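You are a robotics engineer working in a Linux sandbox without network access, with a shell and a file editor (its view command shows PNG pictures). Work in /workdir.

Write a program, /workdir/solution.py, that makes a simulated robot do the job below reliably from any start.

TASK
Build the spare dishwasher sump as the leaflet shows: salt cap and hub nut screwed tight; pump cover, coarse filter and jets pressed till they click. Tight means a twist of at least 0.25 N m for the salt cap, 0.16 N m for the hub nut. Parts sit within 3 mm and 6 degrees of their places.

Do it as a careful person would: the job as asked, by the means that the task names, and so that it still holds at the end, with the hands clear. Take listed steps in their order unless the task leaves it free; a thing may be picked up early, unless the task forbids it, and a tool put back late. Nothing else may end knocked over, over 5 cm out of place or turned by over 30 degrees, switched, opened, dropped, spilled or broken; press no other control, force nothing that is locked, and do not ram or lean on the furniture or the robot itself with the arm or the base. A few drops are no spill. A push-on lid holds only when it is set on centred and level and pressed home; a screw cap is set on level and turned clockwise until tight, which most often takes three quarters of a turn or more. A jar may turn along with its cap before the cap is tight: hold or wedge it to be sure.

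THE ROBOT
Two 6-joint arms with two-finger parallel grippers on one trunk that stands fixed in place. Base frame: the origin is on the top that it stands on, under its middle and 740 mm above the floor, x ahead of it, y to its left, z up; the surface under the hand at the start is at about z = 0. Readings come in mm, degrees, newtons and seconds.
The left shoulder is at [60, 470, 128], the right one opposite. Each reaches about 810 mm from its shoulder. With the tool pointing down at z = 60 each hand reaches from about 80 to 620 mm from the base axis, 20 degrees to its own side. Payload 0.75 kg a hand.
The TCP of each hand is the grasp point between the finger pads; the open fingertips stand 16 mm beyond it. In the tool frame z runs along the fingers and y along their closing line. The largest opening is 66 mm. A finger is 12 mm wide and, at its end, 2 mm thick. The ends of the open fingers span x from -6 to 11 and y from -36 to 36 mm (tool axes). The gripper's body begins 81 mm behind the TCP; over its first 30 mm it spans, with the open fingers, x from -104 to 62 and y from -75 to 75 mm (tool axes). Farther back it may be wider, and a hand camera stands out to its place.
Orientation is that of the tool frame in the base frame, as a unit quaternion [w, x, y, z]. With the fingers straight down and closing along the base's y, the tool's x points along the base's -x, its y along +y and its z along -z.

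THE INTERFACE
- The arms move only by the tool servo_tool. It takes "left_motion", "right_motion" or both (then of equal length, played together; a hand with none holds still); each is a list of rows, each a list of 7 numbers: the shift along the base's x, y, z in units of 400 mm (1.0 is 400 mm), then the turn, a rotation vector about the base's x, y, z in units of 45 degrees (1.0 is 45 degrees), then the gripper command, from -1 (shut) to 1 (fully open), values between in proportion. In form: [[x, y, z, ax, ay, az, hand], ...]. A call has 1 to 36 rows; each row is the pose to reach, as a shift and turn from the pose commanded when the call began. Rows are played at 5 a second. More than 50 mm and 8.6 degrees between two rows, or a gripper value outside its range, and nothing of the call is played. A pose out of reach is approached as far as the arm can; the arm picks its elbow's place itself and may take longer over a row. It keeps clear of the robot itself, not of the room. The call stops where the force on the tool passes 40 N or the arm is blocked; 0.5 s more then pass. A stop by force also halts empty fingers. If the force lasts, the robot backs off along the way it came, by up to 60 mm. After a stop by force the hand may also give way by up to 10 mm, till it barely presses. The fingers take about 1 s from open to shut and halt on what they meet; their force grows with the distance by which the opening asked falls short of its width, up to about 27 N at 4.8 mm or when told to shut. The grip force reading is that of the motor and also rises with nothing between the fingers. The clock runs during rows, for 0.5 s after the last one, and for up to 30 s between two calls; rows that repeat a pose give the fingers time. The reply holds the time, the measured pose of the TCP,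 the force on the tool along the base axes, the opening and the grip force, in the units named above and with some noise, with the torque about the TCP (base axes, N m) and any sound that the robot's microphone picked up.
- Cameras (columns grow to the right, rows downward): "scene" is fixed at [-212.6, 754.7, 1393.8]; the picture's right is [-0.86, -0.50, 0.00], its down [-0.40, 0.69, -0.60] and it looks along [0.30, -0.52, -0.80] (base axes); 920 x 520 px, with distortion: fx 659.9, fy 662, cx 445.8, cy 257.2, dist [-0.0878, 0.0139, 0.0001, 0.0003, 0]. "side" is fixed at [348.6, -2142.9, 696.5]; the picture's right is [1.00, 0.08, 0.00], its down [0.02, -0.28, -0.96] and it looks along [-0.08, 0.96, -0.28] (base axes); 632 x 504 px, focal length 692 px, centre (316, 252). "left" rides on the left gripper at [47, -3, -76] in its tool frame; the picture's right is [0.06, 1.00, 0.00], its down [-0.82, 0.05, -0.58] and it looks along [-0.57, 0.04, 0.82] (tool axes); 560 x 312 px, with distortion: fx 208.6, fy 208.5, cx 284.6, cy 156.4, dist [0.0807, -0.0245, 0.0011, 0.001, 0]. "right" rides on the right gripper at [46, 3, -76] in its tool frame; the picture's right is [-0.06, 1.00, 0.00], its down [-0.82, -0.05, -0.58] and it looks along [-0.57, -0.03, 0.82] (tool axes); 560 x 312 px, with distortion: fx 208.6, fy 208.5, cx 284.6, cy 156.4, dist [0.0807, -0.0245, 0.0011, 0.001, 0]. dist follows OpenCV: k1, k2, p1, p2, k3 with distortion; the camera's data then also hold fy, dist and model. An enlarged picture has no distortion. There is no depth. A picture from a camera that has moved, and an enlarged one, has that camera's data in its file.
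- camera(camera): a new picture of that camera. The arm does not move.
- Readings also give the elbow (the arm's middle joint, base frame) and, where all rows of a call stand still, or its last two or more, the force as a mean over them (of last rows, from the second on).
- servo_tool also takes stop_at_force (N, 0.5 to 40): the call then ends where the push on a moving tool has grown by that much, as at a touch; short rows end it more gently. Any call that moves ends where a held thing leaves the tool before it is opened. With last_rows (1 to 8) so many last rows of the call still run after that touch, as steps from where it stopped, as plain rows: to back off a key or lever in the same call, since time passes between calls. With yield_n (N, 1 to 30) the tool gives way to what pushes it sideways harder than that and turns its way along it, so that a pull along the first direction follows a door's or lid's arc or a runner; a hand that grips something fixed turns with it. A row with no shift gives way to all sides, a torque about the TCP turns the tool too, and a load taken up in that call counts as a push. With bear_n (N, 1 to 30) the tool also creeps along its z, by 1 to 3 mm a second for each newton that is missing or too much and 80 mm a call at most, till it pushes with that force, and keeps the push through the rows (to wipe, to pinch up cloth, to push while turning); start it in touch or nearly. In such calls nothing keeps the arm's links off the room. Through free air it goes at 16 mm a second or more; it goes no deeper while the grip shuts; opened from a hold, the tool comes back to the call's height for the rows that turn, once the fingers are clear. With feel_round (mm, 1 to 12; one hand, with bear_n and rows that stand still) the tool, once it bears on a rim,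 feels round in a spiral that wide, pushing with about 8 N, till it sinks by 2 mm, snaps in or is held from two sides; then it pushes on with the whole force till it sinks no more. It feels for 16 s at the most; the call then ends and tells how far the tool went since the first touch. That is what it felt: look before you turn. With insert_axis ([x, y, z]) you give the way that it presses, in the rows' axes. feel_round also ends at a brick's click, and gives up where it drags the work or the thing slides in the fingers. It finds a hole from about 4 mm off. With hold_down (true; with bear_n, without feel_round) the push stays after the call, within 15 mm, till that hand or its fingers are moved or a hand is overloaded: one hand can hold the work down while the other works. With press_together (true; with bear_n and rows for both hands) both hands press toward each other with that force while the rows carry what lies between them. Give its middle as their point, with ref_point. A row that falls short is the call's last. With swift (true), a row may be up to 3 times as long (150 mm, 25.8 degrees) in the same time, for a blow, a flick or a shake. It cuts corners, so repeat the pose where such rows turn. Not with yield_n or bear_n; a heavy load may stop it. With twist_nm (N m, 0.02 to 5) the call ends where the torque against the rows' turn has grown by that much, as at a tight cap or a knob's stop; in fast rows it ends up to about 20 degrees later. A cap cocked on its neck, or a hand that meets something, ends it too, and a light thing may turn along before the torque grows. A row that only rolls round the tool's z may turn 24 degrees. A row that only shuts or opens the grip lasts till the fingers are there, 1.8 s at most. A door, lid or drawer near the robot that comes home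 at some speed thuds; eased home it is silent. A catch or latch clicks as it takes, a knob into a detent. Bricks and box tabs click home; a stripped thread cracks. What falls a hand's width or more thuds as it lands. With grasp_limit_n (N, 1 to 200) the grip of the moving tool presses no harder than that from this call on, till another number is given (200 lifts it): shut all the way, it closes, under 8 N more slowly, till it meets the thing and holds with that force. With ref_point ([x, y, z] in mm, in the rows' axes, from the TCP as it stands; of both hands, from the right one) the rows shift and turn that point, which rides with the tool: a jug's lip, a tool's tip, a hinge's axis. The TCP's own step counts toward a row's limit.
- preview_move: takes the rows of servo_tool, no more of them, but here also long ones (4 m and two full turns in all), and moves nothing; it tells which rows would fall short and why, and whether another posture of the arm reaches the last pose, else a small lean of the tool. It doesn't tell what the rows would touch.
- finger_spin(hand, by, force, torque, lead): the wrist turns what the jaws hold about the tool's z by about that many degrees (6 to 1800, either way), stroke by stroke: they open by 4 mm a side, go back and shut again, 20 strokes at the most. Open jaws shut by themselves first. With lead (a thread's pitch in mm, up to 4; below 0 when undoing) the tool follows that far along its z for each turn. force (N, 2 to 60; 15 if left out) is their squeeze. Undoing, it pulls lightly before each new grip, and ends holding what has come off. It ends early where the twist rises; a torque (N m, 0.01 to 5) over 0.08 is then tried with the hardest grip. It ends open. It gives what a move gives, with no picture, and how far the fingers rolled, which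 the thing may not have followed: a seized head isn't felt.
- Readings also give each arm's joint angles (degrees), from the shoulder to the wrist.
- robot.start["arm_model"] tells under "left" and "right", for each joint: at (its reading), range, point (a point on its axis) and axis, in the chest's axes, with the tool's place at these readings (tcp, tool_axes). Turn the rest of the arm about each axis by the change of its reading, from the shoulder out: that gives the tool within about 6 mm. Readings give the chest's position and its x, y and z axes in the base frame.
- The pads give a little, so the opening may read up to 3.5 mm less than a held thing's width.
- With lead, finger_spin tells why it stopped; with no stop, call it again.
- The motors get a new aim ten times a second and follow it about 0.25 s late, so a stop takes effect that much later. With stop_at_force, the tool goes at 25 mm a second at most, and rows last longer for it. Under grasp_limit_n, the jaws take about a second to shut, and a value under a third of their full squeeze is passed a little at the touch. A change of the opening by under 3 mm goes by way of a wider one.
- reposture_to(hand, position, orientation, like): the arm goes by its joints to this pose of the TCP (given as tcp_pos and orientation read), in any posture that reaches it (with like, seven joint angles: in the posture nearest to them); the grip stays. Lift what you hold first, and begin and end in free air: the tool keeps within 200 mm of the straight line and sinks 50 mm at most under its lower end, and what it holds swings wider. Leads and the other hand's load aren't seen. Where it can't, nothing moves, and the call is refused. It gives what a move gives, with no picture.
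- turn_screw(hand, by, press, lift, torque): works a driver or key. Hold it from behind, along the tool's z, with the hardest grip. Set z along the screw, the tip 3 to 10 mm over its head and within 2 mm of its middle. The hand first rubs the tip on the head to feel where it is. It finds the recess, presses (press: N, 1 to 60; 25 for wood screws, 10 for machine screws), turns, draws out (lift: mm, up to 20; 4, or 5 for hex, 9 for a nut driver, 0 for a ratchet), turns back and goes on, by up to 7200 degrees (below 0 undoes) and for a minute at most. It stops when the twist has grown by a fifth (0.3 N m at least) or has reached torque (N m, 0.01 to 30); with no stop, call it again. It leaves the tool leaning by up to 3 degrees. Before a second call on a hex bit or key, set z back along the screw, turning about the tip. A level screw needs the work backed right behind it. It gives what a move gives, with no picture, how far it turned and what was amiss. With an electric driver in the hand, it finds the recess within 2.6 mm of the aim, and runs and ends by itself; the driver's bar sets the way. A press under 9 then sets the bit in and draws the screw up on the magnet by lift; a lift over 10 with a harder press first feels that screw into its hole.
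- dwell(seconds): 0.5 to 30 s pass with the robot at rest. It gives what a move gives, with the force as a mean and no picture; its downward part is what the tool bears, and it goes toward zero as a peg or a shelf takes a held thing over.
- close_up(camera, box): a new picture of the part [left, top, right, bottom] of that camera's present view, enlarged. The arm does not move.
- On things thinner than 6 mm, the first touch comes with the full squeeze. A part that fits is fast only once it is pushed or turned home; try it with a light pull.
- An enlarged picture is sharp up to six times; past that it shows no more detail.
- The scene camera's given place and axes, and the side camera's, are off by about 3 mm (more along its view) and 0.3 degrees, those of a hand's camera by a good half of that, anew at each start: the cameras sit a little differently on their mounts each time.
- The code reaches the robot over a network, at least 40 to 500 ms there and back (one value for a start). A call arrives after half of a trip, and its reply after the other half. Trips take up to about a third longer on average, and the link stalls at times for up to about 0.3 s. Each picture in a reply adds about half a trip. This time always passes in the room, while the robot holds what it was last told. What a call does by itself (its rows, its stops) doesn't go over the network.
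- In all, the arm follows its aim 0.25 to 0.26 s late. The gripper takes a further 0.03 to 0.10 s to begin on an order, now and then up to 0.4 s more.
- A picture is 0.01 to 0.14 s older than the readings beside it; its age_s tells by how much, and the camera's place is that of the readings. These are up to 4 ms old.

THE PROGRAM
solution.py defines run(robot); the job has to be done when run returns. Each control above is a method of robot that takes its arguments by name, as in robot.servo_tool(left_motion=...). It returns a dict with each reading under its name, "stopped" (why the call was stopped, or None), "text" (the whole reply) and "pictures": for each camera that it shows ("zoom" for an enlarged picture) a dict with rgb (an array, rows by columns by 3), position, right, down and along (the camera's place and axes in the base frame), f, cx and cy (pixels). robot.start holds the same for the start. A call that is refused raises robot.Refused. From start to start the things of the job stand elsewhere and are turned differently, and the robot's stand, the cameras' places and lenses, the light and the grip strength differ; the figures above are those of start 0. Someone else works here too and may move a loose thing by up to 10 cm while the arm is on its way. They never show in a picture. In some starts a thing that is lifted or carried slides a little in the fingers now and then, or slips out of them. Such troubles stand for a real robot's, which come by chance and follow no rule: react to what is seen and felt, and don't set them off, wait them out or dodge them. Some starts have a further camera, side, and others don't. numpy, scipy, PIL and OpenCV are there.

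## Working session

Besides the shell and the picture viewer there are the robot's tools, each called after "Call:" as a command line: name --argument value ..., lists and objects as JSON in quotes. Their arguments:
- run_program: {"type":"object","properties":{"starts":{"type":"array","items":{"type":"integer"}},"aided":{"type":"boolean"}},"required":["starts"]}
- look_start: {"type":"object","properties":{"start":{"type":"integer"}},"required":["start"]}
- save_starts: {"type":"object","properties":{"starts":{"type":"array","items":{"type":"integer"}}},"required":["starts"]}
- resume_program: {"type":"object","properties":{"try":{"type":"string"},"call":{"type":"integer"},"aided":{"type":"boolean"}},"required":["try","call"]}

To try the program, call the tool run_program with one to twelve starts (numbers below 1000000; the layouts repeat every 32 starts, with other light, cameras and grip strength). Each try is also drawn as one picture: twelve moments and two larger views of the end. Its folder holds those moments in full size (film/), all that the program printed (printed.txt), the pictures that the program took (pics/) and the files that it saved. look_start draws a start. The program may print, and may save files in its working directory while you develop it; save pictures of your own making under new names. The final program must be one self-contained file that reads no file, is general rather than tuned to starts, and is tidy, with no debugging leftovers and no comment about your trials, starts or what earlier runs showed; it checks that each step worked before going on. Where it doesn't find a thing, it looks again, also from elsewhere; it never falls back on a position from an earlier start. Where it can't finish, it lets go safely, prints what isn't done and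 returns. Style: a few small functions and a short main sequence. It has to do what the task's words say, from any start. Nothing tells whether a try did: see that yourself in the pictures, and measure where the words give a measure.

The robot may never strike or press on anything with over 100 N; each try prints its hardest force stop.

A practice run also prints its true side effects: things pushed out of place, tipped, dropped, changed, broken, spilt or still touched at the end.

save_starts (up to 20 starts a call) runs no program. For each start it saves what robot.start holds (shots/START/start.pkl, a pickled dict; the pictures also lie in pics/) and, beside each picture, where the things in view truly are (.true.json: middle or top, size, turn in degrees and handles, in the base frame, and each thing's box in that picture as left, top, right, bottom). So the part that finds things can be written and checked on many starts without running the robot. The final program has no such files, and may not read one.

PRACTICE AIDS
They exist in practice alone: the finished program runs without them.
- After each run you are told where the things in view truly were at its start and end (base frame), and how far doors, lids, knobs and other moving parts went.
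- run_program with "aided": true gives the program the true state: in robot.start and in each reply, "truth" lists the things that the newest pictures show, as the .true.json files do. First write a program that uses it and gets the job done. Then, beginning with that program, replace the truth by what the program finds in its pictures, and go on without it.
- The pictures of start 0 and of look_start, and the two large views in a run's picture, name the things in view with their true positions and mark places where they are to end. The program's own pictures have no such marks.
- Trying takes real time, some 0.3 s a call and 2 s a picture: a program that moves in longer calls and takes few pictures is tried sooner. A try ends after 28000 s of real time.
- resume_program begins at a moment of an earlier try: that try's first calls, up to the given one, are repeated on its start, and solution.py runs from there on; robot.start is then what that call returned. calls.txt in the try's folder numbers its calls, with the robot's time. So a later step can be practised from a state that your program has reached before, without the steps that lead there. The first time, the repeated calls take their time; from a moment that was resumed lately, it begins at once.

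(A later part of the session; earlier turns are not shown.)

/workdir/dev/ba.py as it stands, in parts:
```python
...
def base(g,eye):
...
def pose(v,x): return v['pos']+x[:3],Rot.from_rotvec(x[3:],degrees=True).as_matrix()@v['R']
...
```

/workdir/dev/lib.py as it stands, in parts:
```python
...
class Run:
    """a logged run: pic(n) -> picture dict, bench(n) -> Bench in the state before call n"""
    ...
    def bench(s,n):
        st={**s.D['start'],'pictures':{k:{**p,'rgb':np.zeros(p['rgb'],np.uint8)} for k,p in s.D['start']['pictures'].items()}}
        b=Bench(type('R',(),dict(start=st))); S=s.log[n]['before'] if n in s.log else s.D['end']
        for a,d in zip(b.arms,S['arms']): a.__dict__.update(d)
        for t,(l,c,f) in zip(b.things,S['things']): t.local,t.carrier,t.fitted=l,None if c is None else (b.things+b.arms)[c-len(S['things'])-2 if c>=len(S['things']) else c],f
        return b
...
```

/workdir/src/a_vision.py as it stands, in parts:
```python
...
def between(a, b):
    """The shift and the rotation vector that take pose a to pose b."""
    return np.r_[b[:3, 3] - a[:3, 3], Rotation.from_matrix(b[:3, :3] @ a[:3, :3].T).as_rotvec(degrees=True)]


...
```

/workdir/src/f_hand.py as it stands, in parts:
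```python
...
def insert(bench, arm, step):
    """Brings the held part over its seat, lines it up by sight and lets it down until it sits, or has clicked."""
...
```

```bash
cd /workdir; cat mk.py tests/full.py dev/rec.py dev/lib.py dev/steps.py dev/ed.py; ls dev tests runs | head -100
```

```text
"""mk.py [test.py [run_dir call]] -> solution.py"""
import sys,glob,pickle,base64,zlib
core=''.join(open(f).read() for f in sorted(glob.glob('/workdir/src/[a-z]_*.py')))
if len(sys.argv)>1:
    res=None
    if len(sys.argv)>2:
        D=pickle.load(open(glob.glob(f'/workdir/runs/{sys.argv[2]}*/log.pkl')[0],'rb')); n=int(sys.argv[3])
        st=next((l['before'] for l in D['log'] if l['n']==n+1),D['end'])
        res=base64.b64encode(zlib.compress(pickle.dumps((D['start'],st,n)))).decode()
    core+=open('/workdir/dev/rec.py').read()+f'\nRESUME={res!r}\n'+open(sys.argv[1]).read()
compile(core,'solution.py','exec'); open('/workdir/solution.py','w').write(core)
def test(b): build(b)


# ======== development harness (not part of the final program) ========
import pickle, base64, traceback, time, os, zlib
np.set_printoptions(suppress=True, linewidth=200, precision=2)
LOG=[]; DEV={'n':0,'bench':None,'k':0,'fits':[]}
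def state_of(b):
    idx=lambda c: None if c is None else (b.things+b.arms).index(c)
    return dict(arms=[{k:getattr(a,k) for k in('error','doubt','opening','joints','gap','force','heard','twist')}|{'drags':a.drags[-8:]} for a in b.arms],
                things=[(t.local,idx(t.carrier),t.fitted) for t in b.things])
def restore(b,st):
    for a,d in zip(b.arms,st['arms']): a.__dict__.update(d)
    for t,(l,c,f) in zip(b.things,st['things']): t.local,t.carrier,t.fitted=l,None if c is None else (b.things+b.arms)[c],f
class Rec:
    def __init__(s,robot): s.r=robot; s.start=robot.start; s.Refused=robot.Refused
    def __getattr__(s,name):
        def call(**kw):
            st=state_of(DEV['bench']) if DEV['bench'] else None
            rep=getattr(s.r,name)(**kw); DEV['n']+=1
            LOG.append(dict(t=time.time(),n=DEV['n'],name=name,kw=kw,before=st,stack=[f.name for f in traceback.extract_stack()[-8:-1]],r={k:v for k,v in rep.items() if k!='pictures'}))
            if rep.get('stopped'): say('STOPPED',rep['stopped'])
            return rep
        return call
TXT=[]
def say(*a): TXT.append('[%d] '%DEV['n']+' '.join(str(x) for x in a))
_fit=fit
def fit(view,outline_at,place,size):
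    z,r,q=_fit(view,outline_at,place,size); who=traceback.extract_stack()[-3].name
    if who!='search':
        o=outline_at(z); DEV['k']+=1
        DEV['fits'].append(dict(n=DEV['n'],who=who,q=q,z=z,T=place(z),T0=place(0*z),count=len(o),cam=view.pose))
        if DEV.get('draw',True):
            im=cv2.resize(np.clip(view.rgb[...,::-1],0,255).astype(np.uint8),None,fx=1.5,fy=1.5,interpolation=cv2.INTER_CUBIC)
            if len(o):
                for p in (view.trace(o,place(z))[0]+.5+.5j)*1.5:
                    if abs(p)<1e4: cv2.circle(im,(int(p.real*16),int(p.imag*16)),14,(255,0,255),-1,cv2.LINE_AA,4)
            cv2.putText(im,'%d %s q%.2f n%d'%(DEV['n'],who,q,len(o)),(5,20),0,.7,(0,255,255),2)
            cv2.imwrite('fit_%04d_%03d.jpg'%(DEV['n'],DEV['k']),im)
    return z,r,q
def run(robot):
    rec=Rec(robot); t0=time.process_time()
    if RESUME:
        start,st,DEV['n']=pickle.loads(zlib.decompress(base64.b64decode(RESUME)))
        for p in start['pictures'].values(): p['rgb']=np.zeros(p['rgb'],np.uint8)
        rec.start=start
    b=DEV['bench']=Bench(rec)
    if RESUME: restore(b,st)
    try: test(b)
    except Exception: e=traceback.format_exc(); say(e); print(e[-200:])
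    st0={k:v for k,v in rec.start.items() if k!='pictures'}; st0['pictures']={k:{**p,'rgb':p['rgb'].shape} for k,p in rec.start['pictures'].items()}
    pickle.dump(dict(start=st0,log=LOG,fits=DEV['fits'],end=state_of(b),n=DEV['n']),open('log.pkl','wb')); open('say.txt','w').write('\n'.join(TXT)+'\n')
    print('calls',DEV['n'],'cpu %.0f'%(time.process_time()-t0))
import sys,glob,pickle,json,time
sys.path.insert(0,'/workdir/dev')
for f in sorted(glob.glob('/workdir/src/[a-y]_*.py')): exec(compile(open(f).read(),f,'exec'))
np.set_printoptions(suppress=True,linewidth=200,precision=2)
def reading_pose(r,side):
    T=pose(*r[side+'_tcp_pos']); T[:3,:3]=Rotation.from_quat(np.roll(r[side+'_orientation'],-1)).as_matrix(); return T
def truth(s): return json.load(open(f'/workdir/shots/{s%32}/pics/000_scene.true.json'))['things']
def base_truth(s):
    t=truth(s)[0]; return pose(*t['centre'][:2],0,0,0,t['yaw']+90)@pose(1,0,0)
def overlay(view,items,k=2,crop=None):
    im=cv2.resize(np.clip(view.rgb[...,::-1],0,255).astype(np.uint8),None,fx=k,fy=k,interpolation=cv2.INTER_CUBIC)
    for o,T in items:
        for p in (view.trace(o,T)[0]+.5+.5j)*k:
            if abs(p)<1e4: cv2.circle(im,(int(p.real*16),int(p.imag*16)),14,(255,0,255),-1,cv2.LINE_AA,4)
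    return im
def sheet(ims,fn,cols=3):
    h,w=max(i.shape[0] for i in ims),max(i.shape[1] for i in ims)
    ims=[cv2.copyMakeBorder(i,0,h-i.shape[0],0,w-i.shape[1],0) for i in ims]; ims+=[ims[0]*0]*(-len(ims)%cols)
    cv2.imwrite(fn,np.vstack([np.hstack(ims[i:i+cols]) for i in range(0,len(ims),cols)]))
class Run:
    """a logged run: pic(n) -> picture dict, bench(n) -> Bench in the state before call n"""
    def __init__(s,prefix):
        s.dir=sorted(glob.glob(f'/workdir/runs/{prefix}*'))[0]; s.D=pickle.load(open(s.dir+'/log.pkl','rb')); s.log={l['n']:l for l in s.D['log']}
        F=sorted((f for f in glob.glob(s.dir+'/pics/*.png') if not f.split('/')[-1].startswith('000_')),key=lambda f:int(f.split('/')[-1].split('_')[0]))
        N=[l['n'] for l in s.D['log'] if l['name'] in('camera','close_up')]
        s.files=dict(zip(N[::-1],F[::-1]))
    def pic(s,n):
        p=json.load(open(s.files[n][:-3]+'json')); p['rgb']=cv2.imread(s.files[n])[...,::-1]; return p
    def bench(s,n):
        st={**s.D['start'],'pictures':{k:{**p,'rgb':np.zeros(p['rgb'],np.uint8)} for k,p in s.D['start']['pictures'].items()}}
        b=Bench(type('R',(),dict(start=st))); S=s.log[n]['before'] if n in s.log else s.D['end']
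        for a,d in zip(b.arms,S['arms']): a.__dict__.update(d)
        for t,(l,c,f) in zip(b.things,S['things']): t.local,t.carrier,t.fitted=l,None if c is None else (b.things+b.arms)[c-len(S['things'])-2 if c>=len(S['things']) else c],f
        return b
    def view(s,n,after=False):
        b=s.bench(n+after); v=View(s.pic(n)); a=next((a for a in b.arms if a.name==s.log[n]['kw']['camera']),None)
        if a: a.joints=a.linkage.solve(v.pose@inv(a.mount),a.joints); v.pose=a.eye()
        return b,a,v
import sys; sys.path.insert(0,'/workdir/dev')
from lib import *
R=Run(sys.argv[1]); lo,hi=int(sys.argv[2]),int(sys.argv[3])
for n in range(lo,hi+1):
    l=R.log.get(n)
    if not l: continue
    extra=' | '.join(x for x in l['r']['text'].split('\n') if not x.startswith(('left_','right_','chest','clock','left joints','right joints','stops so far')))
    if l['name'] in('camera','close_up'): print(n,l['name'],l['stack'][-3:-1]); continue
    b=R.bench(n+1); side='left' if 'left_motion' in l['kw'] or l['kw'].get('hand')=='left' else 'right'; a=b.arms[side=='left']
    held=[t for t in b.things if t.carrier is a]; T=inv(b.base.pose)@(held[0].pose if held else a.pose)
    row=np.array(l['kw'].get(side+'_motion',[[0]*7])[-1])
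    print(n,l['stack'][-3][:6],side[0],np.round(row[:3]*400,1),'P' if held else 'T',np.round(T[:3,3],1),np.round(np.degrees(T[:2,2]),1),'F',l['r'][side+'_force'],l['r'][side+'_finger_gap'],extra[:150])
def sub(p,*pairs):
    p='/workdir/src/'+p; s=open(p).read()
    for a,b in pairs:
        assert a in s,(p,a); s=s.replace(a,b)
    open(p,'w').write(s)
def cut(p,a,b,new):
    p='/workdir/src/'+p; s=open(p).read(); i=s.index(a); j=s.index(b,i) if b else len(s); open(p,'w').write(s[:i]+new+s[j:])
dev:
ba.py
ed.py
fits.py
geo.py
kin.py
lib.py
mock.py
plot.py
rec.py
refit.py
rz.py
steps.py

runs:
003_start27
005_start27
006_start11
006_start12
006_start19
006_start24
006_start30
007_start1
007_start12
007_start2
008_start1
008_start12
009_start12
010_start12
011_start12
011_start24
011_start3
012_start12
012_start3
013_start12
014_start12
015_start12
016_start12
017_start35
017_start50
017_start56

tests:
full.py
plant.py
shapes.py
t1.py
t2.py
t3.py
```

```bash
cd /workdir; cut -c1-200 runs/017_start50/say.txt | grep -v " roll " | head -220
```

```text
[34] MISSING hub washer
[40] PLAN pump impeller 28.5 right 0
[44] look pump impeller [-0.21  2.63  0.48  0.    0.    0.  ] 0.88 1.0
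[61] hold pump impeller 14.0 [-0.12 -0.02 -0.45 -0.17 -0.   -0.01] [0.71, 0.73]
[76] seated pump impeller [ 0.77  0.8  -0.74  0.29 -0.3  -0.54] 9.5 
[80] check pump impeller [ 0.15  1.25 -1.32  0.76  0.43  0.  ] 0.74 
[80] PLAN pump cover 15.2 right 0
[85] look pump cover [ 0.23  2.8  -0.66  0.    0.    0.  ] 0.78 1.0
[102] hold pump cover 20.1 [ 0.02 -0.16  0.22 -0.01  0.97 -0.01] [0.67, 0.67]
[112] RIM pump cover [-0.28 -0.21  6.48  0.29 -0.33  0.17] 6.800000000000001
[113] STOPPED stopped in row 2 (right hand): it sank and bears again, or is held from two sides; the commanded pose is now the measured one
[113] felt [ 0.7   0.33 -0.2   0.38 -0.31  0.12] -1.2000000000000002 .0]
the right tool went since the first touch: [1.0, 0.4, -6.8]
chest position: [-0.1, 0.1, 127.9]
chest axes: [[1.0, 0.0, 0.0], [0.0, 1.0, 0.0], [0.0, 0.0, 1.0]]
heard: snap
stopped in row 2 (right hand): it sank and bears again, or is held from two sides; the commanded pose is now the measured one
[113] seated pump cover [ 0.7   0.33 -0.2   0.38 -0.31  0.12] -1.2 snap
[116] check pump cover [ 0.45  0.18 -0.79  0.19 -0.48 -0.  ] 0.72 snap
[116] PLAN fine filter 5.2 left 0
[122] look fine filter [ 1.34 -2.   -0.08  0.    0.    0.  ] 0.71 1.0
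[144] hold fine filter 50.5 [ 1.73 -0.05  0.47  0.11  0.15  0.  ] [0.69, 0.69]
[161] seated fine filter [-0.2   0.13 -0.77 -0.27 -0.14  0.2 ] 8.6 
[165] check fine filter [ 0.61 -0.71 -0.21  0.4  -0.61  0.  ] 0.81 
[165] PLAN flat sieve 10.8 left 0
[170] look flat sieve [-0.62 -0.89 -0.59  0.    0.    0.  ] 0.5 1.0
[188] hold flat sieve 57.9 [ 0.54  0.31  1.42  0.7  -1.14  0.05] [0.62, 0.62]
[202] seated flat sieve [-0.61  1.04 -0.95 -0.26  0.16 -0.44] 6.9 
[205] check flat sieve [-0.54 -0.62 -0.59 -0.55 -0.03  0.  ] 0.68 
[205] PLAN coarse filter 5.9 left 0
[209] look coarse filter [ 1.84 -2.89  0.44  0.    0.    0.  ] 0.6 1.0
[228] hold coarse filter 39.4 [ 3.05  0.29  0.33 -0.17  1.28  0.01] [0.47, 0.48]
[250] seated coarse filter [-0.18  1.45 -0.51  0.35  0.06  0.1 ] 0.9 snap
[253] check coarse filter [ 0.69 -0.49  0.15 -0.36 -0.29  0.  ] 0.55 snap
[253] PLAN salt seal 17.6 right 0
[259] look salt seal [-1.21  0.93 -1.16  0.    0.    0.  ] 0.9 1.0
[276] hold salt seal 55.1 [-0.21 -0.11  2.2   0.01 -1.4  -0.  ] [0.83, 0.82]
[294] seated salt seal [ 1.47  0.27 -1.74  0.63 -0.16  0.08] 11.6 
[299] check salt seal [ 1.22 -0.08 -1.09  1.99 -1.48  0.  ] 0.89 
[299] PLAN salt cap 19.4 right 12
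[304] look salt cap [-2.16 -0.87 -1.38  0.    0.    0.  ] 0.56 1.0
[324] hold salt cap 55.0 [ 0.52 -0.19  1.4  -0.07  0.31 -0.02] [0.59, 0.59]
[338] seated salt cap [1.8  0.58 7.89 0.16 0.05 0.02] 7.8 
[346] regrip [-1.35 -0.93  1.89 -0.01  0.2  -0.14] height 8.6 0.71
[355] regrip [-0.49  0.03  0.57  0.24 -0.29 -0.14] height 8.4 0.68
[364] regrip [-0.52 -0.11  1.36  0.18 -0.23 -0.01] height 6.5 0.71
[373] regrip [ 0.65 -0.15  0.63 -0.03 -0.13 -0.56] height 4.0 0.7
[385] regrip [-0.5  -1.49  0.71  0.09  0.07  0.22] height 1.8 0.68
[388] STOPPED stopped in row 19 (right hand): the torque grew by the amount asked; the commanded pose is now the measured one
[396] check salt cap [-2.91 -0.88  2.46  2.5  -0.97  0.  ] 0.64 
[396] PLAN thrust ring 8.7 right 0
[401] look thrust ring [ 0.45  2.3  -0.87  0.    0.    0.  ] 0.79 1.0
[417] hold thrust ring 30.7 [-0.15 -0.21  0.74  0.06 -0.63 -0.01] [0.72, 0.73]
[430] HARDER thrust ring [ 1.63  1.67 29.15  0.04 -0.27  0.08] 7.735000000000001
[431] seated thrust ring [ 1.77  1.97 28.06  0.44 -0.59  0.04] 13.2 
[431] TROUBLE the thrust ring did not go home
[436] hold thrust ring 30.5 [ 1.69 -0.02  0.16  0.06 14.55 -0.03] [0.25, 0.73]
[459] seated thrust ring [ 0.89  1.75 -1.86  0.87 -0.4  -0.28] 9.0 
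[463] check thrust ring [ 0.44  0.95 -0.86 -2.67  0.98 -0.  ] 0.73 
[463] PLAN spray arm 1.4 right 0
[468] look spray arm [ 1.2   2.95 -0.7   0.    0.    0.72] 0.68 1.0
[493] hold spray arm 43.1 [-0.1  -0.05  0.71  0.   -0.55  0.05] [0.53, 0.55]
[510] seated spray arm [ 0.09  0.87 -1.23  0.13 -0.33 -0.16] 7.1 
[514] check spray arm [-0.47 -0.06 -0.25 -0.32  0.23 -0.18] 0.58 
[514] PLAN hub washer 18.2 right 0
[519] look hub washer [ 2.28 -1.32 -0.46  0.    0.   -0.  ] 0.91 1.0
[534] hold hub washer 26.6 [ 0.25 -0.13  1.7  -0.04 -0.73 -0.01] [0.67, 0.64]
[545] seated hub washer [ 0.49 -0.09 -0.22  0.25 -0.17 -0.49] 5.7 
[548] check hub washer [-0.31 -0.55  0.28  0.14 -0.33  0.  ] 0.93 
[548] PLAN hub nut 0.2 left 0
[554] look hub nut [-0.81 -0.97 -1.73  0.    0.   -0.  ] 0.65 1.0
[573] hold hub nut 30.9 [ 0.97  0.17  2.19 -0.29 -0.2  -0.  ] [0.64, 0.64]
[585] PLAN hub nut 1.3 right 0
[591] look hub nut [ 1.32  1.19 -0.88  0.    0.    0.  ] 0.6 1.0
[611] hold hub nut 30.9 [-0.15 -0.03  0.58 -0.04 -0.57 -0.  ] [0.57, 0.59]
[622] seated hub nut [ 0.73  0.43 10.13  0.24 -0.19  0.  ] 9.0 
[630] regrip [-0.2   0.4   1.15  0.13 -0.01 -0.09] height 10.1 0.71
[638] regrip [-0.25  0.11  1.26 -0.03  0.03  0.72] height 8.8 0.74
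[647] regrip [-0.12  0.4   0.6   0.04  0.26  0.05] height 7.8 0.72
[656] regrip [ 0.57  0.06  0.34  0.24 -0.34  0.22] height 6.2 0.72
[668] regrip [-0.78 -0.99 -0.26  0.13  0.2  -0.05] height 5.3 0.72
[677] regrip [-0.08  0.62 -1.06  0.03  0.18  0.28] height 3.8 0.72
[688] regrip [ 0.06 -0.59  0.46  0.1  -0.07  0.11] height 2.4 0.7
[690] STOPPED stopped in row 17 (right hand): the torque grew by the amount asked; the commanded pose is now the measured one
[699] check hub nut [-1.08 -1.48  0.99  2.25 -0.56  0.  ] 0.58 
[699] PLAN orange jet 8.3 right 0
[703] look orange jet [ 3.25  3.5  -0.24  0.    0.    0.  ] 0.9 1.0
[719] spray [-0.07 -0.18 90.95  0.02 -0.02  0.18] 0.7
[720] spray [-0.13 -0.25 91.19 -0.16  0.02  0.19] 0.6
[720] hold orange jet 15.0 [-0.73 -0.17  1.73  0.17  1.41 -0.01] [0.61, 0.61]
[734] seated orange jet [-0.19  0.54 -5.49  0.11 -0.12 -0.2 ] 0.9 snap
[737] check orange jet [-1.84  1.65 -2.26 -2.81 -1.61  0.01] 0.86 snap
[737] PLAN blue jet 7.6 right 0
[742] look blue jet [ 3.31  3.42 -0.18  0.    0.    0.  ] 0.87 1.0
[761] spray [-0.06  0.2  91.22 -0.19  0.01 -1.48] 0.63
[762] spray [ 0.22  0.69 91.33 -0.23  0.03 -1.38] 0.71
[762] hold blue jet 14.8 [-0.39 -0.21  1.24 -0.04 -0.19 -0.02] [0.67, 0.67]
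[776] seated blue jet [ 1.31 -1.01 -3.8   0.24 -0.48 -0.15] 4.4 snap
[779] check blue jet [ 1.05  0.09 -0.53  1.2   1.33 -0.01] 0.87 snap
[779] PLAN blue jet 7.7 right 0
[784] look blue jet [ 3.21  3.14 -0.26  0.    0.    0.  ] 0.85 1.0
[800] spray [ 0.36  0.46 91.24 -0.21  0.02 -0.94] 0.65
[801] spray [ 0.4   0.44 91.19 -0.25 -0.   -0.9 ] 0.72
[801] hold blue jet 14.2 [-1.02 -0.29  1.77 -0.19 -0.73 -0.02] [0.67, 0.66]
[813] seated blue jet [-0.17 -0.55 -1.83 -0.05 -0.14  0.09] 5.3 snap
[816] check blue jet [-0.29  0.15 -1.91  0.04  0.7  -0.  ] 0.91 snap
[816] PLAN blue jet 25.6 right 12
[822] look blue jet [ 2.66  1.2  -0.03  0.    0.   -0.  ] 0.68 1.0
[839] spray [ 0.38 -0.31 91.19 -0.21 -0.01 -1.94] 0.53
[840] spray [ 0.53 -0.13 91.2  -0.22 -0.01 -1.89] 0.53
[840] hold blue jet 15.2 [ 1.36 -0.22  1.22 -0.09  0.01 -0.04] [0.68, 0.68]
[855] seated blue jet [-0.4   0.1  -0.6  -0.13  0.06 -0.08] 2.5 snap
[858] check blue jet [-1.5  -0.02  0.63  1.38 -0.42  0.  ] 0.88 snap
[858] PLAN blue jet 7.4 right 0
[863] look blue jet [ 2.57  2.69 -0.24  0.    0.    0.  ] 0.85 1.0
[879] spray [ 0.73  0.06 91.25 -0.22 -0.   -1.11] 0.31
[880] spray [ 0.09  0.51 91.32 -0.22 -0.03 -1.03] 0.72
[880] hold blue jet 14.3 [-0.53 -0.2   1.29  0.1  -0.91 -0.01] [0.68, 0.62]
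[892] seated blue jet [-0.21  0.24 -3.31  0.38 -0.08 -0.31] 4.2 snap
[895] check blue jet [-0.3  -0.36 -2.68 -0.54  0.89 -0.  ] 0.89 snap
[895] PLAN orange jet 97.5 right -24
[900] look orange jet [-0.19 -5.61 -0.25  0.    0.    0.  ] 0.83 1.0
[903] STOPPED stopped in row 2 (right hand): the force on the tool passed its limit at 48 N (the readings are from after the stop); the commanded pose is now the measured one
[903] TROUBLE the right hand was stopped on its way to [ 340. -281.   48.]
[904] PLAN orange jet 49.2 right -24
[908] look orange jet [-0.04 -0.12 -0.15  0.    0.    0.  ] 0.87 1.0
[911] STOPPED stopped in row 2 (right hand): the force on the tool passed its limit at 51 N (the readings are from after the stop); the commanded pose is now the measured one
[911] TROUBLE the right hand was stopped on its way to [ 340. -282.   48.]
[912] PLAN orange jet 48.5 right -24
[916] look orange jet [-0.04  0.1  -0.23  0.    0.    0.  ] 0.86 1.0
[919] STOPPED stopped in row 2 (right hand): the force on the tool passed its limit at 61 N (the readings are from after the stop); the commanded pose is now the measured one
[919] TROUBLE the right hand was stopped on its way to [ 340. -281.   47.]
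[920] PLAN orange jet 49.0 right -24
[924] look orange jet [ 0.11 -0.   -0.22  0.    0.    0.  ] 0.86 1.0
[926] STOPPED stopped in row 3 (right hand): the force on the tool passed its limit at 43 N (the readings are from after the stop); the commanded pose is now the measured one
[926] TROUBLE the right hand was stopped on its way to [ 340. -281.   47.]
[927] PLAN orange jet 49.1 right -24
[931] look orange jet [-0.2   0.01 -0.19  0.    0.    0.  ] 0.85 1.0
[933] STOPPED stopped in row 3 (right hand): the force on the tool passed its limit at 40 N (the readings are from after the stop); the commanded pose is now the measured one
[933] TROUBLE the right hand was stopped on its way to [ 340. -281.   47.]
[934] PLAN orange jet 49.0 right -24
[938] look orange jet [ 0.13 -0.11 -0.34  0.    0.    0.  ] 0.87 1.0
[941] STOPPED stopped in row 2 (right hand): the force on the tool passed its limit at 47 N (the readings are from after the stop); the commanded pose is now the measured one
[941] TROUBLE the right hand was stopped on its way to [ 340. -282.   47.]
[942] PLAN orange jet 48.5 right -24
[946] look orange jet [-0.01  0.13 -0.11  0.    0.    0.  ] 0.83 1.0
[949] STOPPED stopped in row 2 (right hand): the force on the tool passed its limit at 50 N (the readings are from after the stop); the commanded pose is now the measured one
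[949] TROUBLE the right hand was stopped on its way to [ 340. -281.   48.]
[950] GAVE UP the orange jet could not be fitted
```

View /workdir/runs/017_start50/film.png

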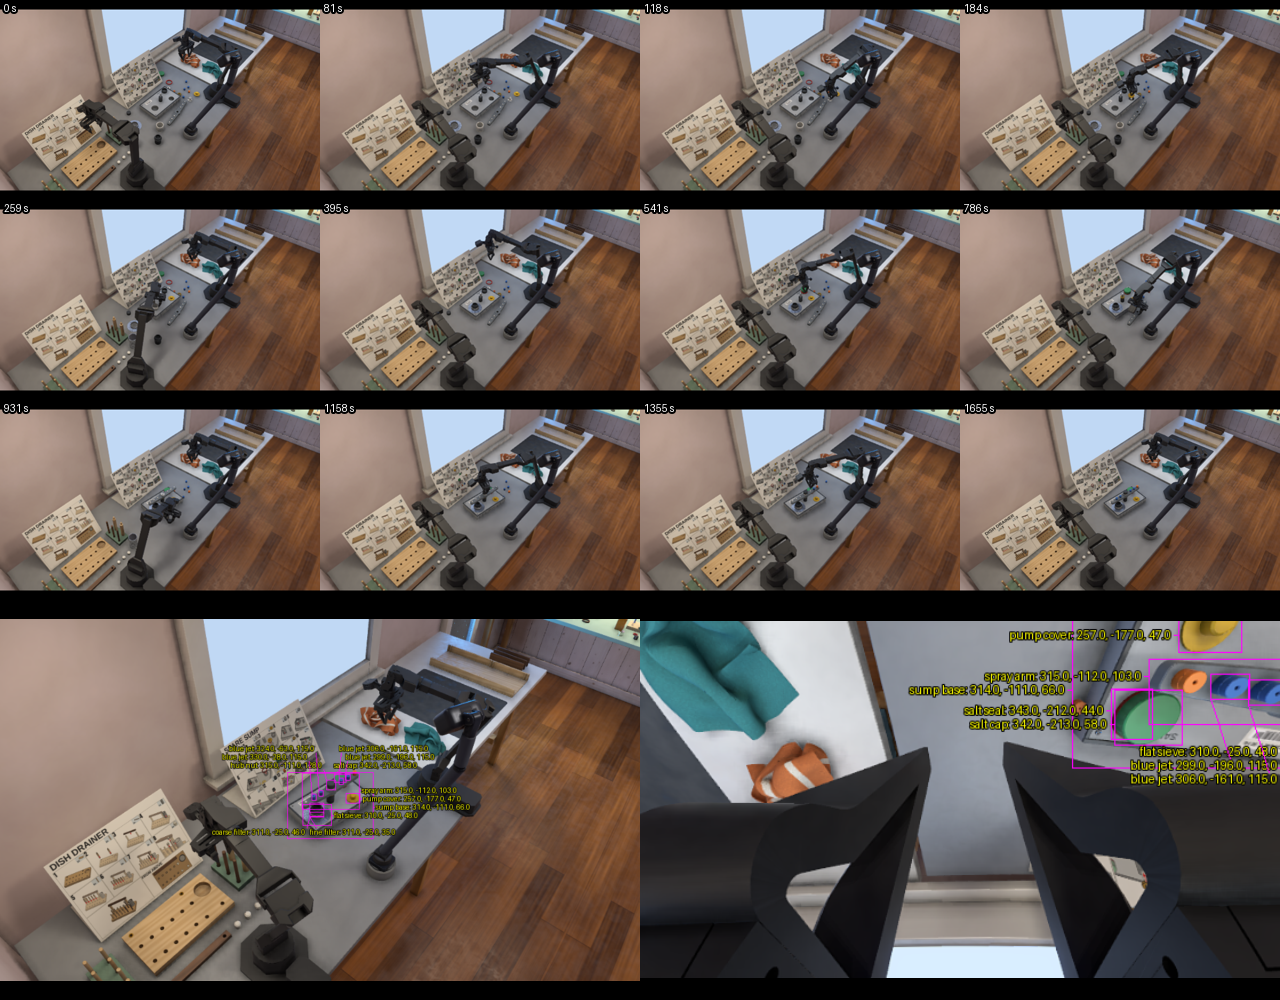

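```bash
cd /workdir; cat runs/017_start56/say.txt | cut -c1-250; ls runs/017_start56; python3 - <<'E'
import pickle
D=pickle.load(open('runs/017_start56/log.pkl','rb'))
print({k:v for k,v in D['start'].items() if 'pos' in k or 'joint' in k or 'orient' in k})
for s in range(32):
    S=pickle.load(open(f'shots/{s}/start.pkl','rb'))
    print(s,S['right_tcp_pos'],S['left_tcp_pos'],S['right_joint angles'])
E
```

```text
[0] GAVE UP the right hand has no free way to [ 290. -423.  270.]
[0] Traceback (most recent call last):
  File "solution.py", line 1160, in run
    try: test(b)
         ~~~~^^^
  File "solution.py", line 1167, in test
    def test(b): build(b)
                 ~~~~~^^^
  File "solution.py", line 1112, in build
    park(bench, *bench.arms)
    ~~~~^^^^^^^^^^^^^^^^^^^^
  File "solution.py", line 677, in park
    travel(bench, arm, rest)
    ~~~~~~^^^^^^^^^^^^^^^^^^
  File "solution.py", line 670, in travel
    raise Trouble(f"the {arm.name} hand has no free way to {target[:3, 3].round()}")
<run_path>.Trouble: the right hand has no free way to [ 290. -423.  270.]

film.png
log.pkl
printed.txt
say.txt
solution.py
{'left_tcp_pos': [395.5, 469.4, 202.9], 'left_orientation': [-0.007, 0.0, 1.0, 0.001], 'left_joint angles': [0.2, -3.8, 0.0, 99.2, -0.1, 85.4, 0.1], 'right_tcp_pos': [274.2, -316.0, 353.9], 'right_orientation': [-0.004, 0.001, 1.0, -0.003], 'right_joint angles': [35.7, -12.9, 0.0, 79.3, 0.0, 114.2, 35.8], 'chest position': [-0.1, 0.1, 128.0]}
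0 [265.7, -383.8, 313.7] [395.7, 470.0, 203.6] [22.8, -23.0, 0.0, 96.3, -0.1, 107.4, 22.7]
1 [307.2, -363.9, 257.6] [396.2, 470.8, 251.7] [23.2, -16.4, 0.0, 101.6, 0.0, 95.5, 23.2]
2 [314.9, -328.6, 258.6] [396.3, 470.4, 253.1] [29.1, -12.1, 0.0, 97.4, -0.1, 95.5, 28.9]
3 [323.8, -408.8, 330.1] [395.2, 469.4, 203.4] [12.9, -13.3, 0.0, 84.6, 0.1, 109.4, 12.9]
4 [325.3, -407.0, 320.8] [395.0, 469.8, 203.5] [13.4, -13.6, 0.0, 86.8, -0.1, 107.5, 13.3]
5 [323.5, -391.3, 341.7] [395.1, 469.7, 203.2] [16.7, -11.7, 0.0, 80.8, -0.1, 111.7, 16.5]
6 [327.1, -362.1, 310.5] [396.9, 470.9, 303.9] [22.0, -11.1, 0.0, 86.4, 0.0, 105.5, 21.9]
7 [323.1, -401.0, 260.4] [395.8, 469.5, 254.4] [14.8, -15.7, 0.0, 100.5, -0.1, 96.1, 14.6]
8 [299.5, -359.2, 266.8] [395.9, 470.6, 260.5] [24.9, -17.3, 0.0, 100.7, 0.0, 97.1, 24.8]
9 [358.5, -405.9, 324.0] [395.5, 469.9, 203.5] [12.2, -7.1, 0.0, 79.5, -0.1, 108.4, 12.0]
10 [258.2, -367.1, 250.6] [395.8, 469.9, 244.2] [27.3, -25.2, 0.0, 110.3, 0.2, 95.5, 27.1]
11 [259.9, -371.3, 271.6] [396.2, 470.1, 265.0] [26.3, -24.8, 0.0, 106.0, 0.0, 99.4, 26.2]
12 [333.9, -481.3, 257.5] [395.9, 470.5, 251.6] [-2.4, -15.4, 0.0, 100.8, 0.0, 95.4, -2.4]
13 [265.6, -323.6, 336.2] [395.4, 470.5, 203.7] [35.5, -16.2, 0.0, 86.1, 0.0, 110.9, 35.4]
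14 [328.6, -414.4, 341.6] [395.3, 469.4, 203.2] [11.8, -11.9, 0.0, 80.9, -0.1, 111.7, 11.7]
15 [275.5, -360.6, 350.0] [395.0, 471.1, 203.0] [26.8, -17.3, 0.0, 84.2, 0.1, 113.7, 26.7]
16 [285.4, -369.0, 306.8] [396.8, 469.5, 300.8] [24.2, -18.9, 0.0, 94.4, 0.0, 105.2, 24.1]
17 [317.5, -468.8, 294.5] [396.9, 469.7, 288.1] [0.4, -17.5, 0.0, 95.6, -0.1, 102.6, 0.3]
18 [332.8, -410.0, 294.1] [397.0, 469.7, 288.5] [12.5, -13.5, 0.0, 91.9, -0.1, 102.3, 12.4]
19 [364.5, -470.7, 264.2] [396.2, 470.9, 259.6] [-0.1, -9.6, 0.0, 93.8, -0.1, 96.7, -0.2]
20 [280.8, -310.7, 343.9] [288.0, -2.3, 224.6] [35.9, -12.0, 0.0, 80.6, -0.2, 112.3, 35.8]
21 [406.4, -436.9, 285.8] [396.5, 470.5, 280.1] [5.4, -0.6, 0.0, 79.7, 0.0, 101.8, 5.3]
22 [309.8, -392.1, 249.1] [396.1, 470.9, 243.2] [17.4, -17.8, 0.0, 104.5, -0.1, 94.0, 17.3]
23 [334.3, -373.1, 276.1] [396.2, 470.1, 270.0] [19.5, -11.9, 0.0, 93.8, -0.1, 98.8, 19.1]
24 [251.1, -371.5, 292.1] [396.8, 469.6, 286.6] [27.3, -25.5, 0.0, 102.5, 0.0, 103.5, 27.5]
25 [335.0, -434.6, 316.3] [395.3, 470.7, 203.1] [7.2, -12.9, 0.0, 87.0, 0.1, 106.6, 7.1]
26 [347.1, -446.8, 319.6] [395.2, 471.1, 203.4] [4.6, -10.7, 0.0, 84.1, -0.1, 107.3, 4.5]
27 [320.7, -336.3, 266.0] [396.4, 470.8, 260.5] [27.2, -11.7, 0.0, 95.6, -0.1, 96.9, 27.1]
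28 [327.9, -405.0, 313.3] [395.2, 470.8, 203.2] [13.7, -13.3, 0.0, 88.0, -0.1, 106.1, 13.6]
29 [376.9, -448.7, 308.4] [396.8, 469.7, 303.6] [3.9, -5.6, 0.0, 81.0, 0.0, 105.5, 3.8]
30 [320.1, -472.7, 309.0] [396.8, 469.9, 302.4] [-0.6, -16.5, 0.0, 91.8, -0.1, 105.3, -0.6]
31 [291.6, -370.3, 288.6] [396.5, 470.2, 282.9] [23.4, -18.8, 0.0, 97.8, -0.1, 101.7, 23.2]
```

```bash
cd /workdir; cat > dev/creep.py <<'E'
import sys; sys.path.insert(0,'/workdir/dev')
from lib import *
R=Run(sys.argv[1]); last=None
for n,l in R.log.items():
    if not l['before']: continue
    T=l['before']['things'][0][0]
    if T is None: continue
    if last is None or norm(between(last,T)[[0,1,5]]*[1,1,2])>1.0:
        print(n,R.log[n-1]['stack'][-4:-1] if n>1 else '',T[:2,3].round(1),round(np.degrees(np.arctan2(T[1,0],T[0,0])),1)); last=T
E
python3 dev/creep.py 017_start50; echo; python3 dev/creep.py 017_start35; grep -E "roll|regrip" runs/017_start50/say.txt | cut -c1-150
```

```text
8 ['prepare', 'find_base', 'overviews'] [340.8 -96.7] -2.6
342 ['screw', 'regrip', 'shoot'] [340.  -98.2] -2.3
363 ['screw', 'regrip', 'shoot'] [336.2 -99.8] -3.7
372 ['screw', 'regrip', 'shoot'] [ 333.  -101.4] -5.3
381 ['screw', 'regrip', 'shoot'] [ 329.4 -102.6] -6.7
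417 ['insert', 'look_at_seat', 'shoot'] [ 329.1 -102.4] -7.9
628 ['screw', 'regrip', 'shoot'] [ 327.9 -103.4] -7.9
638 ['screw', 'regrip', 'shoot'] [ 325.9 -106.5] -8.3
646 ['screw', 'regrip', 'shoot'] [ 324.7 -108.5] -8.4
655 ['screw', 'regrip', 'shoot'] [ 322.9 -111.1] -8.7
664 ['screw', 'regrip', 'shoot'] [ 321.  -113.5] -8.9
676 ['screw', 'regrip', 'shoot'] [ 320.1 -115.4] -9.1
685 ['screw', 'regrip', 'shoot'] [ 318.4 -117.8] -9.3
720 ['insert', 'look_at_seat', 'shoot'] [ 317.3 -119.6] -9.7
880 ['insert', 'look_at_seat', 'shoot'] [ 318.  -120.4] -9.8

8 ['prepare', 'find_base', 'overviews'] [362.3 -69.1] 1.2
53 ['insert', 'look_at_seat', 'shoot'] [363.  -69.7] 1.0
231 ['insert', 'look_at_seat', 'shoot'] [360.3 -69.6] 1.4
274 ['insert', 'look_at_seat', 'shoot'] [361.9 -69. ] 1.1
346 ['screw', 'regrip', 'shoot'] [358.5 -71.1] -0.1
355 ['screw', 'regrip', 'shoot'] [356.4 -72.4] -1.1
390 ['insert', 'look_at_seat', 'shoot'] [356.4 -72.3] -1.7
579 ['screw', 'regrip', 'shoot'] [355.6 -73.2] -1.8
591 ['screw', 'regrip', 'shoot'] [353.8 -76.3] -2.1
599 ['screw', 'regrip', 'shoot'] [353.3 -77.3] -2.2
610 ['screw', 'regrip', 'shoot'] [352.4 -78.8] -2.4
618 ['screw', 'regrip', 'shoot'] [351.  -80.5] -2.6
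638 ['screw', 'regrip', 'shoot'] [350.  -82.3] -2.8
667 ['insert', 'look_at_seat', 'shoot'] [349.  -84.1] -3.2
[346] regrip [-1.35 -0.93  1.89 -0.01  0.2  -0.14] height 8.6 0.71
[348] roll 160 4.7 0.034 [-7.2, -6.6, -0.7] [ 380.36 -193.96   84.74] 55.3 
[349] roll 153.3 158.6 0.069 [-7.1, -7.0, -0.6] [ 381.15 -194.5    82.66] 55.3 
[355] regrip [-0.49  0.03  0.57  0.24 -0.29 -0.14] height 8.4 0.68
[357] roll 160 4.3 0.107 [-5.5, -5.2, 0.5] [ 375.73 -195.67   79.38] 54.6 
[358] roll 153.7 158.2 0.119 [-13.3, -13.1, -0.1] [ 374.65 -198.17   79.56] 54.6 
[364] regrip [-0.52 -0.11  1.36  0.18 -0.23 -0.01] height 6.5 0.71
[366] roll 160 5.4 0.101 [-5.9, -6.0, 0.0] [ 370.72 -198.14   77.95] 55.4 
[367] roll 152.6 158.2 0.098 [-10.2, -10.2, 0.2] [ 369.29 -199.31   78.34] 55.4 
[373] regrip [ 0.65 -0.15  0.63 -0.03 -0.13 -0.56] height 4.0 0.7
[375] roll 160 6.1 0.097 [-6.6, -5.7, -0.1] [ 363.92 -200.85   74.9 ] 54.8 
[376] roll 151.9 158.5 0.106 [-5.8, -5.7, 3.4] [ 363.2  -201.26   75.67] 54.7 
[385] regrip [-0.5  -1.49  0.71  0.09  0.07  0.22] height 1.8 0.68
[387] roll 160 5.5 0.057 [-6.3, -7.0, 0.1] [ 360.68 -201.34   73.65] 54.6 
[388] roll 152.5 124.9 -0.282 [-1.0, 0.3, 0.5] [ 359.2  -203.59   73.38] 54.9 
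[389] roll 1 124.7 -0.175 [-0.5, 0.5, 1.1] [ 359.19 -203.69   73.38] 54.2 
[390] roll 1 124.7 -0.013 [-2.2, -1.5, -0.4] [ 359.2  -203.6    73.38] 54.2 
[391] roll 1 124.7 0.178 [-2.2, -3.9, -0.3] [ 359.2  -203.6    73.38] 54.2 
[392] roll 1 124.7 0.239 [3.2, 2.6, 1.7] [ 359.2  -203.6    73.38] 54.2 
[393] roll 1 124.9 0.426 [1.5, 0.3, 0.0] [ 359.2  -203.59   73.38] 54.2 
[623] roll 155.3 157.8 0.031 [-6.5, -9.3, 4.7] [ 328.4  -104.63  146.72] 31.3 
[630] regrip [-0.2   0.4   1.15  0.13 -0.01 -0.09] height 10.1 0.71
[632] roll 160 4.7 0.048 [-2.9, -6.1, -3.3] [ 328.31 -104.28  149.92] 31.1 
[633] roll 153.3 158.3 0.028 [-5.6, -10.5, 0.2] [ 326.95 -106.07  151.44] 31.1 
[638] regrip [-0.25  0.11  1.26 -0.03  0.03  0.72] height 8.8 0.74
[640] roll 160 4.1 0.027 [-3.9, -7.7, -4.8] [ 326.6  -106.58  148.37] 31.0 
[641] roll 153.9 157.9 0.099 [-4.6, -8.0, -0.8] [ 325.83 -108.07  149.52] 30.9 
[647] regrip [-0.12  0.4   0.6   0.04  0.26  0.05] height 7.8 0.72
[649] roll 160 4.4 0.029 [-4.4, -6.9, -4.1] [ 324.32 -110.16  147.47] 31.7 
[650] roll 153.6 158.4 0.055 [-1.8, -4.9, -0.6] [ 323.87 -110.61  148.02] 31.6 
[656] regrip [ 0.57  0.06  0.34  0.24 -0.34  0.22] height 6.2 0.72
[658] roll 160 4.2 0.069 [-1.4, -2.9, -2.6] [ 322.54 -112.96  144.57] 31.3 
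[659] roll 153.8 158.3 0.048 [-4.6, -9.2, -1.1] [ 322.07 -113.41  145.43] 31.2 
[668] regrip [-0.78 -0.99 -0.26  0.13  0.2  -0.05] height 5.3 0.72
[670] roll 160 4.0 0.071 [-3.9, -6.5, -4.8] [ 322.08 -114.35  143.64] 31.4 
[671] roll 154.0 158.2 0.053 [-4.8, -8.8, -1.4] [ 321.3  -115.66  144.34] 31.3 
[677] regrip [-0.08  0.62 -1.06  0.03  0.18  0.28] height 3.8 0.72
[679] roll 160 3.9 0.047 [-4.3, -7.7, -2.9] [ 319.84 -117.4   141.31] 31.0 
[680] roll 154.1 158.4 0.062 [-0.6, -1.7, -0.8] [ 319.47 -117.72  142.11] 31.0 
[688] regrip [ 0.06 -0.59  0.46  0.1  -0.07  0.11] height 2.4 0.7
[690] roll 160 -44.6 -0.096 [-3.0, -3.0, -0.4] [ 317.57 -119.3   140.59] 31.2 
[691] roll 1 -44.6 -0.003 [-2.8, -3.5, -0.8] [ 317.57 -119.3   140.59] 31.0 
[692] roll 1 -44.6 0.164 [-3.2, -4.9, -0.2] [ 317.57 -119.3   140.59] 31.0 
[693] roll 1 -43.8 0.168 [1.7, 2.5, 3.0] [ 317.57 -119.3   140.59] 31.0 
[694] roll 1 -43.1 0.186 [1.1, 1.8, 2.7] [ 317.57 -119.32  140.66] 30.8 
[695] roll 1 -42.2 0.182 [3.2, 4.7, 3.8] [ 317.57 -119.32  140.66] 30.8 
[696] roll 1 -40.9 0.304 [1.7, 1.2, 2.0] [ 317.57 -119.32  140.67] 30.8 
```

```bash
cd /workdir; cat > dev/trace.py <<'E'
import sys; sys.path.insert(0,'/workdir/dev')
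from lib import *
R=Run(sys.argv[1]); lo,hi=int(sys.argv[2]),int(sys.argv[3])
for n in range(lo,hi+1):
    l=R.log.get(n)
    if not l: continue
    if l['name'] in('camera','close_up'): print(n,l['name'],l['stack'][-3:-1], R.bench(n+1).base.pose[:2,3]); continue
    b=R.bench(n+1); side='left' if 'left_motion' in l['kw'] or l['kw'].get('hand')=='left' else 'right'; r=l['r']
    row=np.array(l['kw'].get(side+'_motion',[[0]*7])[-1])
    extra=' | '.join(x for x in l['r']['text'].split('\n') if not x.startswith(('left_','right_','chest','clock','left joints','right joints','stops so far')))
    print(n,l['stack'][-3][:6],l['stack'][-2][:5],np.round(row[:3]*400,1),np.round(row[3:6]*45,1),'rd',r[side+'_tcp_pos'],'q',r[side+'_joint angles'],'F',r[side+'_force'],r[side+'_finger_gap'],extra[:100])
E
python3 dev/trace.py 017_start50 633 660
```

```text
633 screw roll [-0.   0.  -2.1] [   7.2   -9.7 -152.8] rd [324.4, -87.2, 152.8] q [57.5, 25.2, 0.0, 69.2, -4.9, 90.1, 158.4] F [-5.6, -10.5, 0.2] 31.1 
634 regrip grip [0. 0. 0.] [0. 0. 0.] rd [325.4, -86.0, 154.9] q [57.5, 25.3, 0.0, 68.6, -4.9, 90.3, 158.8] F [-5.2, -7.5, -2.8] 44.2 
635 regrip go [-0.1  0.7 -1.5] [ -6.4  13.2 166.1] rd [324.9, -83.6, 149.1] q [57.1, 25.3, 0.0, 69.6, -3.6, 88.7, -7.7] F [6.1, 8.9, 2.6] 44.2 
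636 go go [ 0.3 -1.   3. ] [ -4.3   5.5 147.8] rd [325.8, -83.9, 148.0] q [56.4, 23.5, 0.0, 72.6, -2.3, 85.0, -156.4] F [9.3, 12.9, 1.6] 44.2 
637 camera ['regrip', 'shoot'] [ 325.94 -106.45]
638 regrip go [-1.9 -2.8  0.1] [ 2.2 -2.6 -0.2] rd [322.9, -87.8, 149.7] q [56.9, 20.2, 0.0, 77.5, -3.3, 80.3, -156.2] F [7.2, 11.0, 0.5] 44.2 
639 grip_p grip [0. 0. 0.] [0. 0. 0.] rd [323.0, -88.3, 149.5] q [56.9, 20.0, 0.0, 77.8, -3.3, 80.0, -156.2] F [7.8, 11.5, 1.6] 30.8 
640 screw roll [-0.   0.  -2.1] [  11.    -0.  -159.6] rd [323.9, -88.0, 149.9] q [57.1, 22.2, 0.0, 74.4, -4.2, 84.2, 4.1] F [-3.9, -7.7, -4.8] 31.0 
641 screw roll [-0.   0.  -2.1] [   8.3   -7.5 -153.5] rd [323.2, -89.5, 150.9] q [57.3, 23.4, 0.0, 72.4, -4.6, 87.0, 157.9] F [-4.6, -8.0, -0.8] 30.9 
642 regrip grip [0. 0. 0.] [0. 0. 0.] rd [322.8, -89.6, 151.0] q [57.3, 23.4, 0.0, 72.4, -4.6, 87.2, 158.3] F [-3.1, -4.4, -2.0] 43.8 
643 regrip go [ 0.2  0.9 -0.4] [ -7.2  10.4 165.9] rd [322.7, -88.2, 153.0] q [57.0, 23.4, 0.0, 71.9, -3.5, 87.3, -8.0] F [-3.2, -7.3, -1.4] 43.8 
644 go go [ 0.5  0.3 -2.8] [ -5.3   4.5 147.5] rd [324.2, -84.8, 141.9] q [56.7, 23.0, 0.0, 74.5, -2.7, 83.1, -156.1] F [6.9, 11.0, 0.7] 43.8 
645 camera ['regrip', 'shoot'] [ 324.68 -108.48]
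646 regrip go [-1.9 -4.1  5.3] [ 2.  -2.  -0.2] rd [322.1, -89.2, 147.4] q [56.7, 20.0, 0.0, 78.2, -3.0, 79.9, -156.1] F [8.0, 11.3, 2.4] 43.8 
647 regrip go [-0.3 -1.   0.1] [-0.  -0.3 -0.4] rd [321.7, -89.8, 148.0] q [56.7, 19.8, 0.0, 78.4, -3.0, 79.8, -155.7] F [7.0, 12.8, 1.6] 43.8 
648 grip_p grip [0. 0. 0.] [0. 0. 0.] rd [322.1, -90.1, 148.2] q [56.9, 19.7, 0.0, 78.5, -3.5, 79.7, -155.5] F [9.4, 12.5, 0.4] 30.6 
649 screw roll [-0.   0.  -2.1] [  11.1   -0.4 -159.6] rd [321.6, -91.8, 149.0] q [57.2, 21.5, 0.0, 75.6, -4.4, 84.0, 4.5] F [-4.4, -6.9, -4.1] 31.7 
650 screw roll [-0.   0.  -2.1] [   8.4   -8.5 -153.1] rd [321.2, -92.2, 149.5] q [57.5, 22.6, 0.0, 73.8, -5.1, 86.3, 158.4] F [-1.8, -4.9, -0.6] 31.6 
651 regrip grip [0. 0. 0.] [0. 0. 0.] rd [321.5, -92.7, 149.5] q [57.5, 22.7, 0.0, 73.8, -5.2, 86.4, 158.9] F [-0.8, -2.2, -0.4] 44.3 
652 regrip go [ 0.2  1.3 -0.2] [ -8.5  11.  166. ] rd [322.2, -90.1, 149.9] q [57.1, 22.8, 0.0, 73.5, -4.0, 86.1, -7.9] F [1.8, 2.3, 1.5] 44.3 
653 go go [-0.4 -0.1 -0.8] [ -6.    4.8 147.6] rd [321.5, -89.4, 142.8] q [56.5, 22.0, 0.0, 76.0, -2.5, 82.8, -156.4] F [7.5, 11.8, 1.3] 44.3 
654 camera ['regrip', 'shoot'] [ 322.92 -111.15]
655 regrip go [-1.  -2.5  3. ] [ 1.9 -2.2 -0.1] rd [321.0, -92.6, 145.0] q [56.7, 19.5, 0.0, 79.4, -3.2, 79.4, -156.0] F [8.4, 12.7, 0.8] 44.3 
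656 regrip go [-1.1 -0.6  0.7] [ 0.1 -0.2 -0.1] rd [320.5, -93.1, 146.1] q [56.8, 18.9, 0.0, 80.1, -3.4, 78.6, -155.9] F [7.9, 11.6, 1.9] 44.3 
657 grip_p grip [0. 0. 0.] [0. 0. 0.] rd [320.3, -93.3, 146.0] q [56.8, 18.9, 0.0, 80.3, -3.4, 78.5, -155.9] F [4.8, 7.3, -0.9] 30.4 
658 screw roll [-0.   0.  -2.1] [  11.2    0.4 -159.6] rd [319.7, -95.0, 145.9] q [57.0, 20.7, 0.0, 77.4, -3.8, 82.7, 4.1] F [-1.4, -2.9, -2.6] 31.3 
659 screw roll [-0.   0.  -2.1] [   7.6   -7.6 -153.4] rd [319.3, -95.4, 146.7] q [57.4, 22.1, 0.0, 75.1, -4.8, 85.8, 158.4] F [-4.6, -9.2, -1.1] 31.2 
660 regrip grip [0. 0. 0.] [0. 0. 0.] rd [318.7, -95.0, 147.7] q [57.5, 22.2, 0.0, 74.7, -4.8, 86.2, 158.8] F [-5.6, -7.6, -3.4] 44.1 
```

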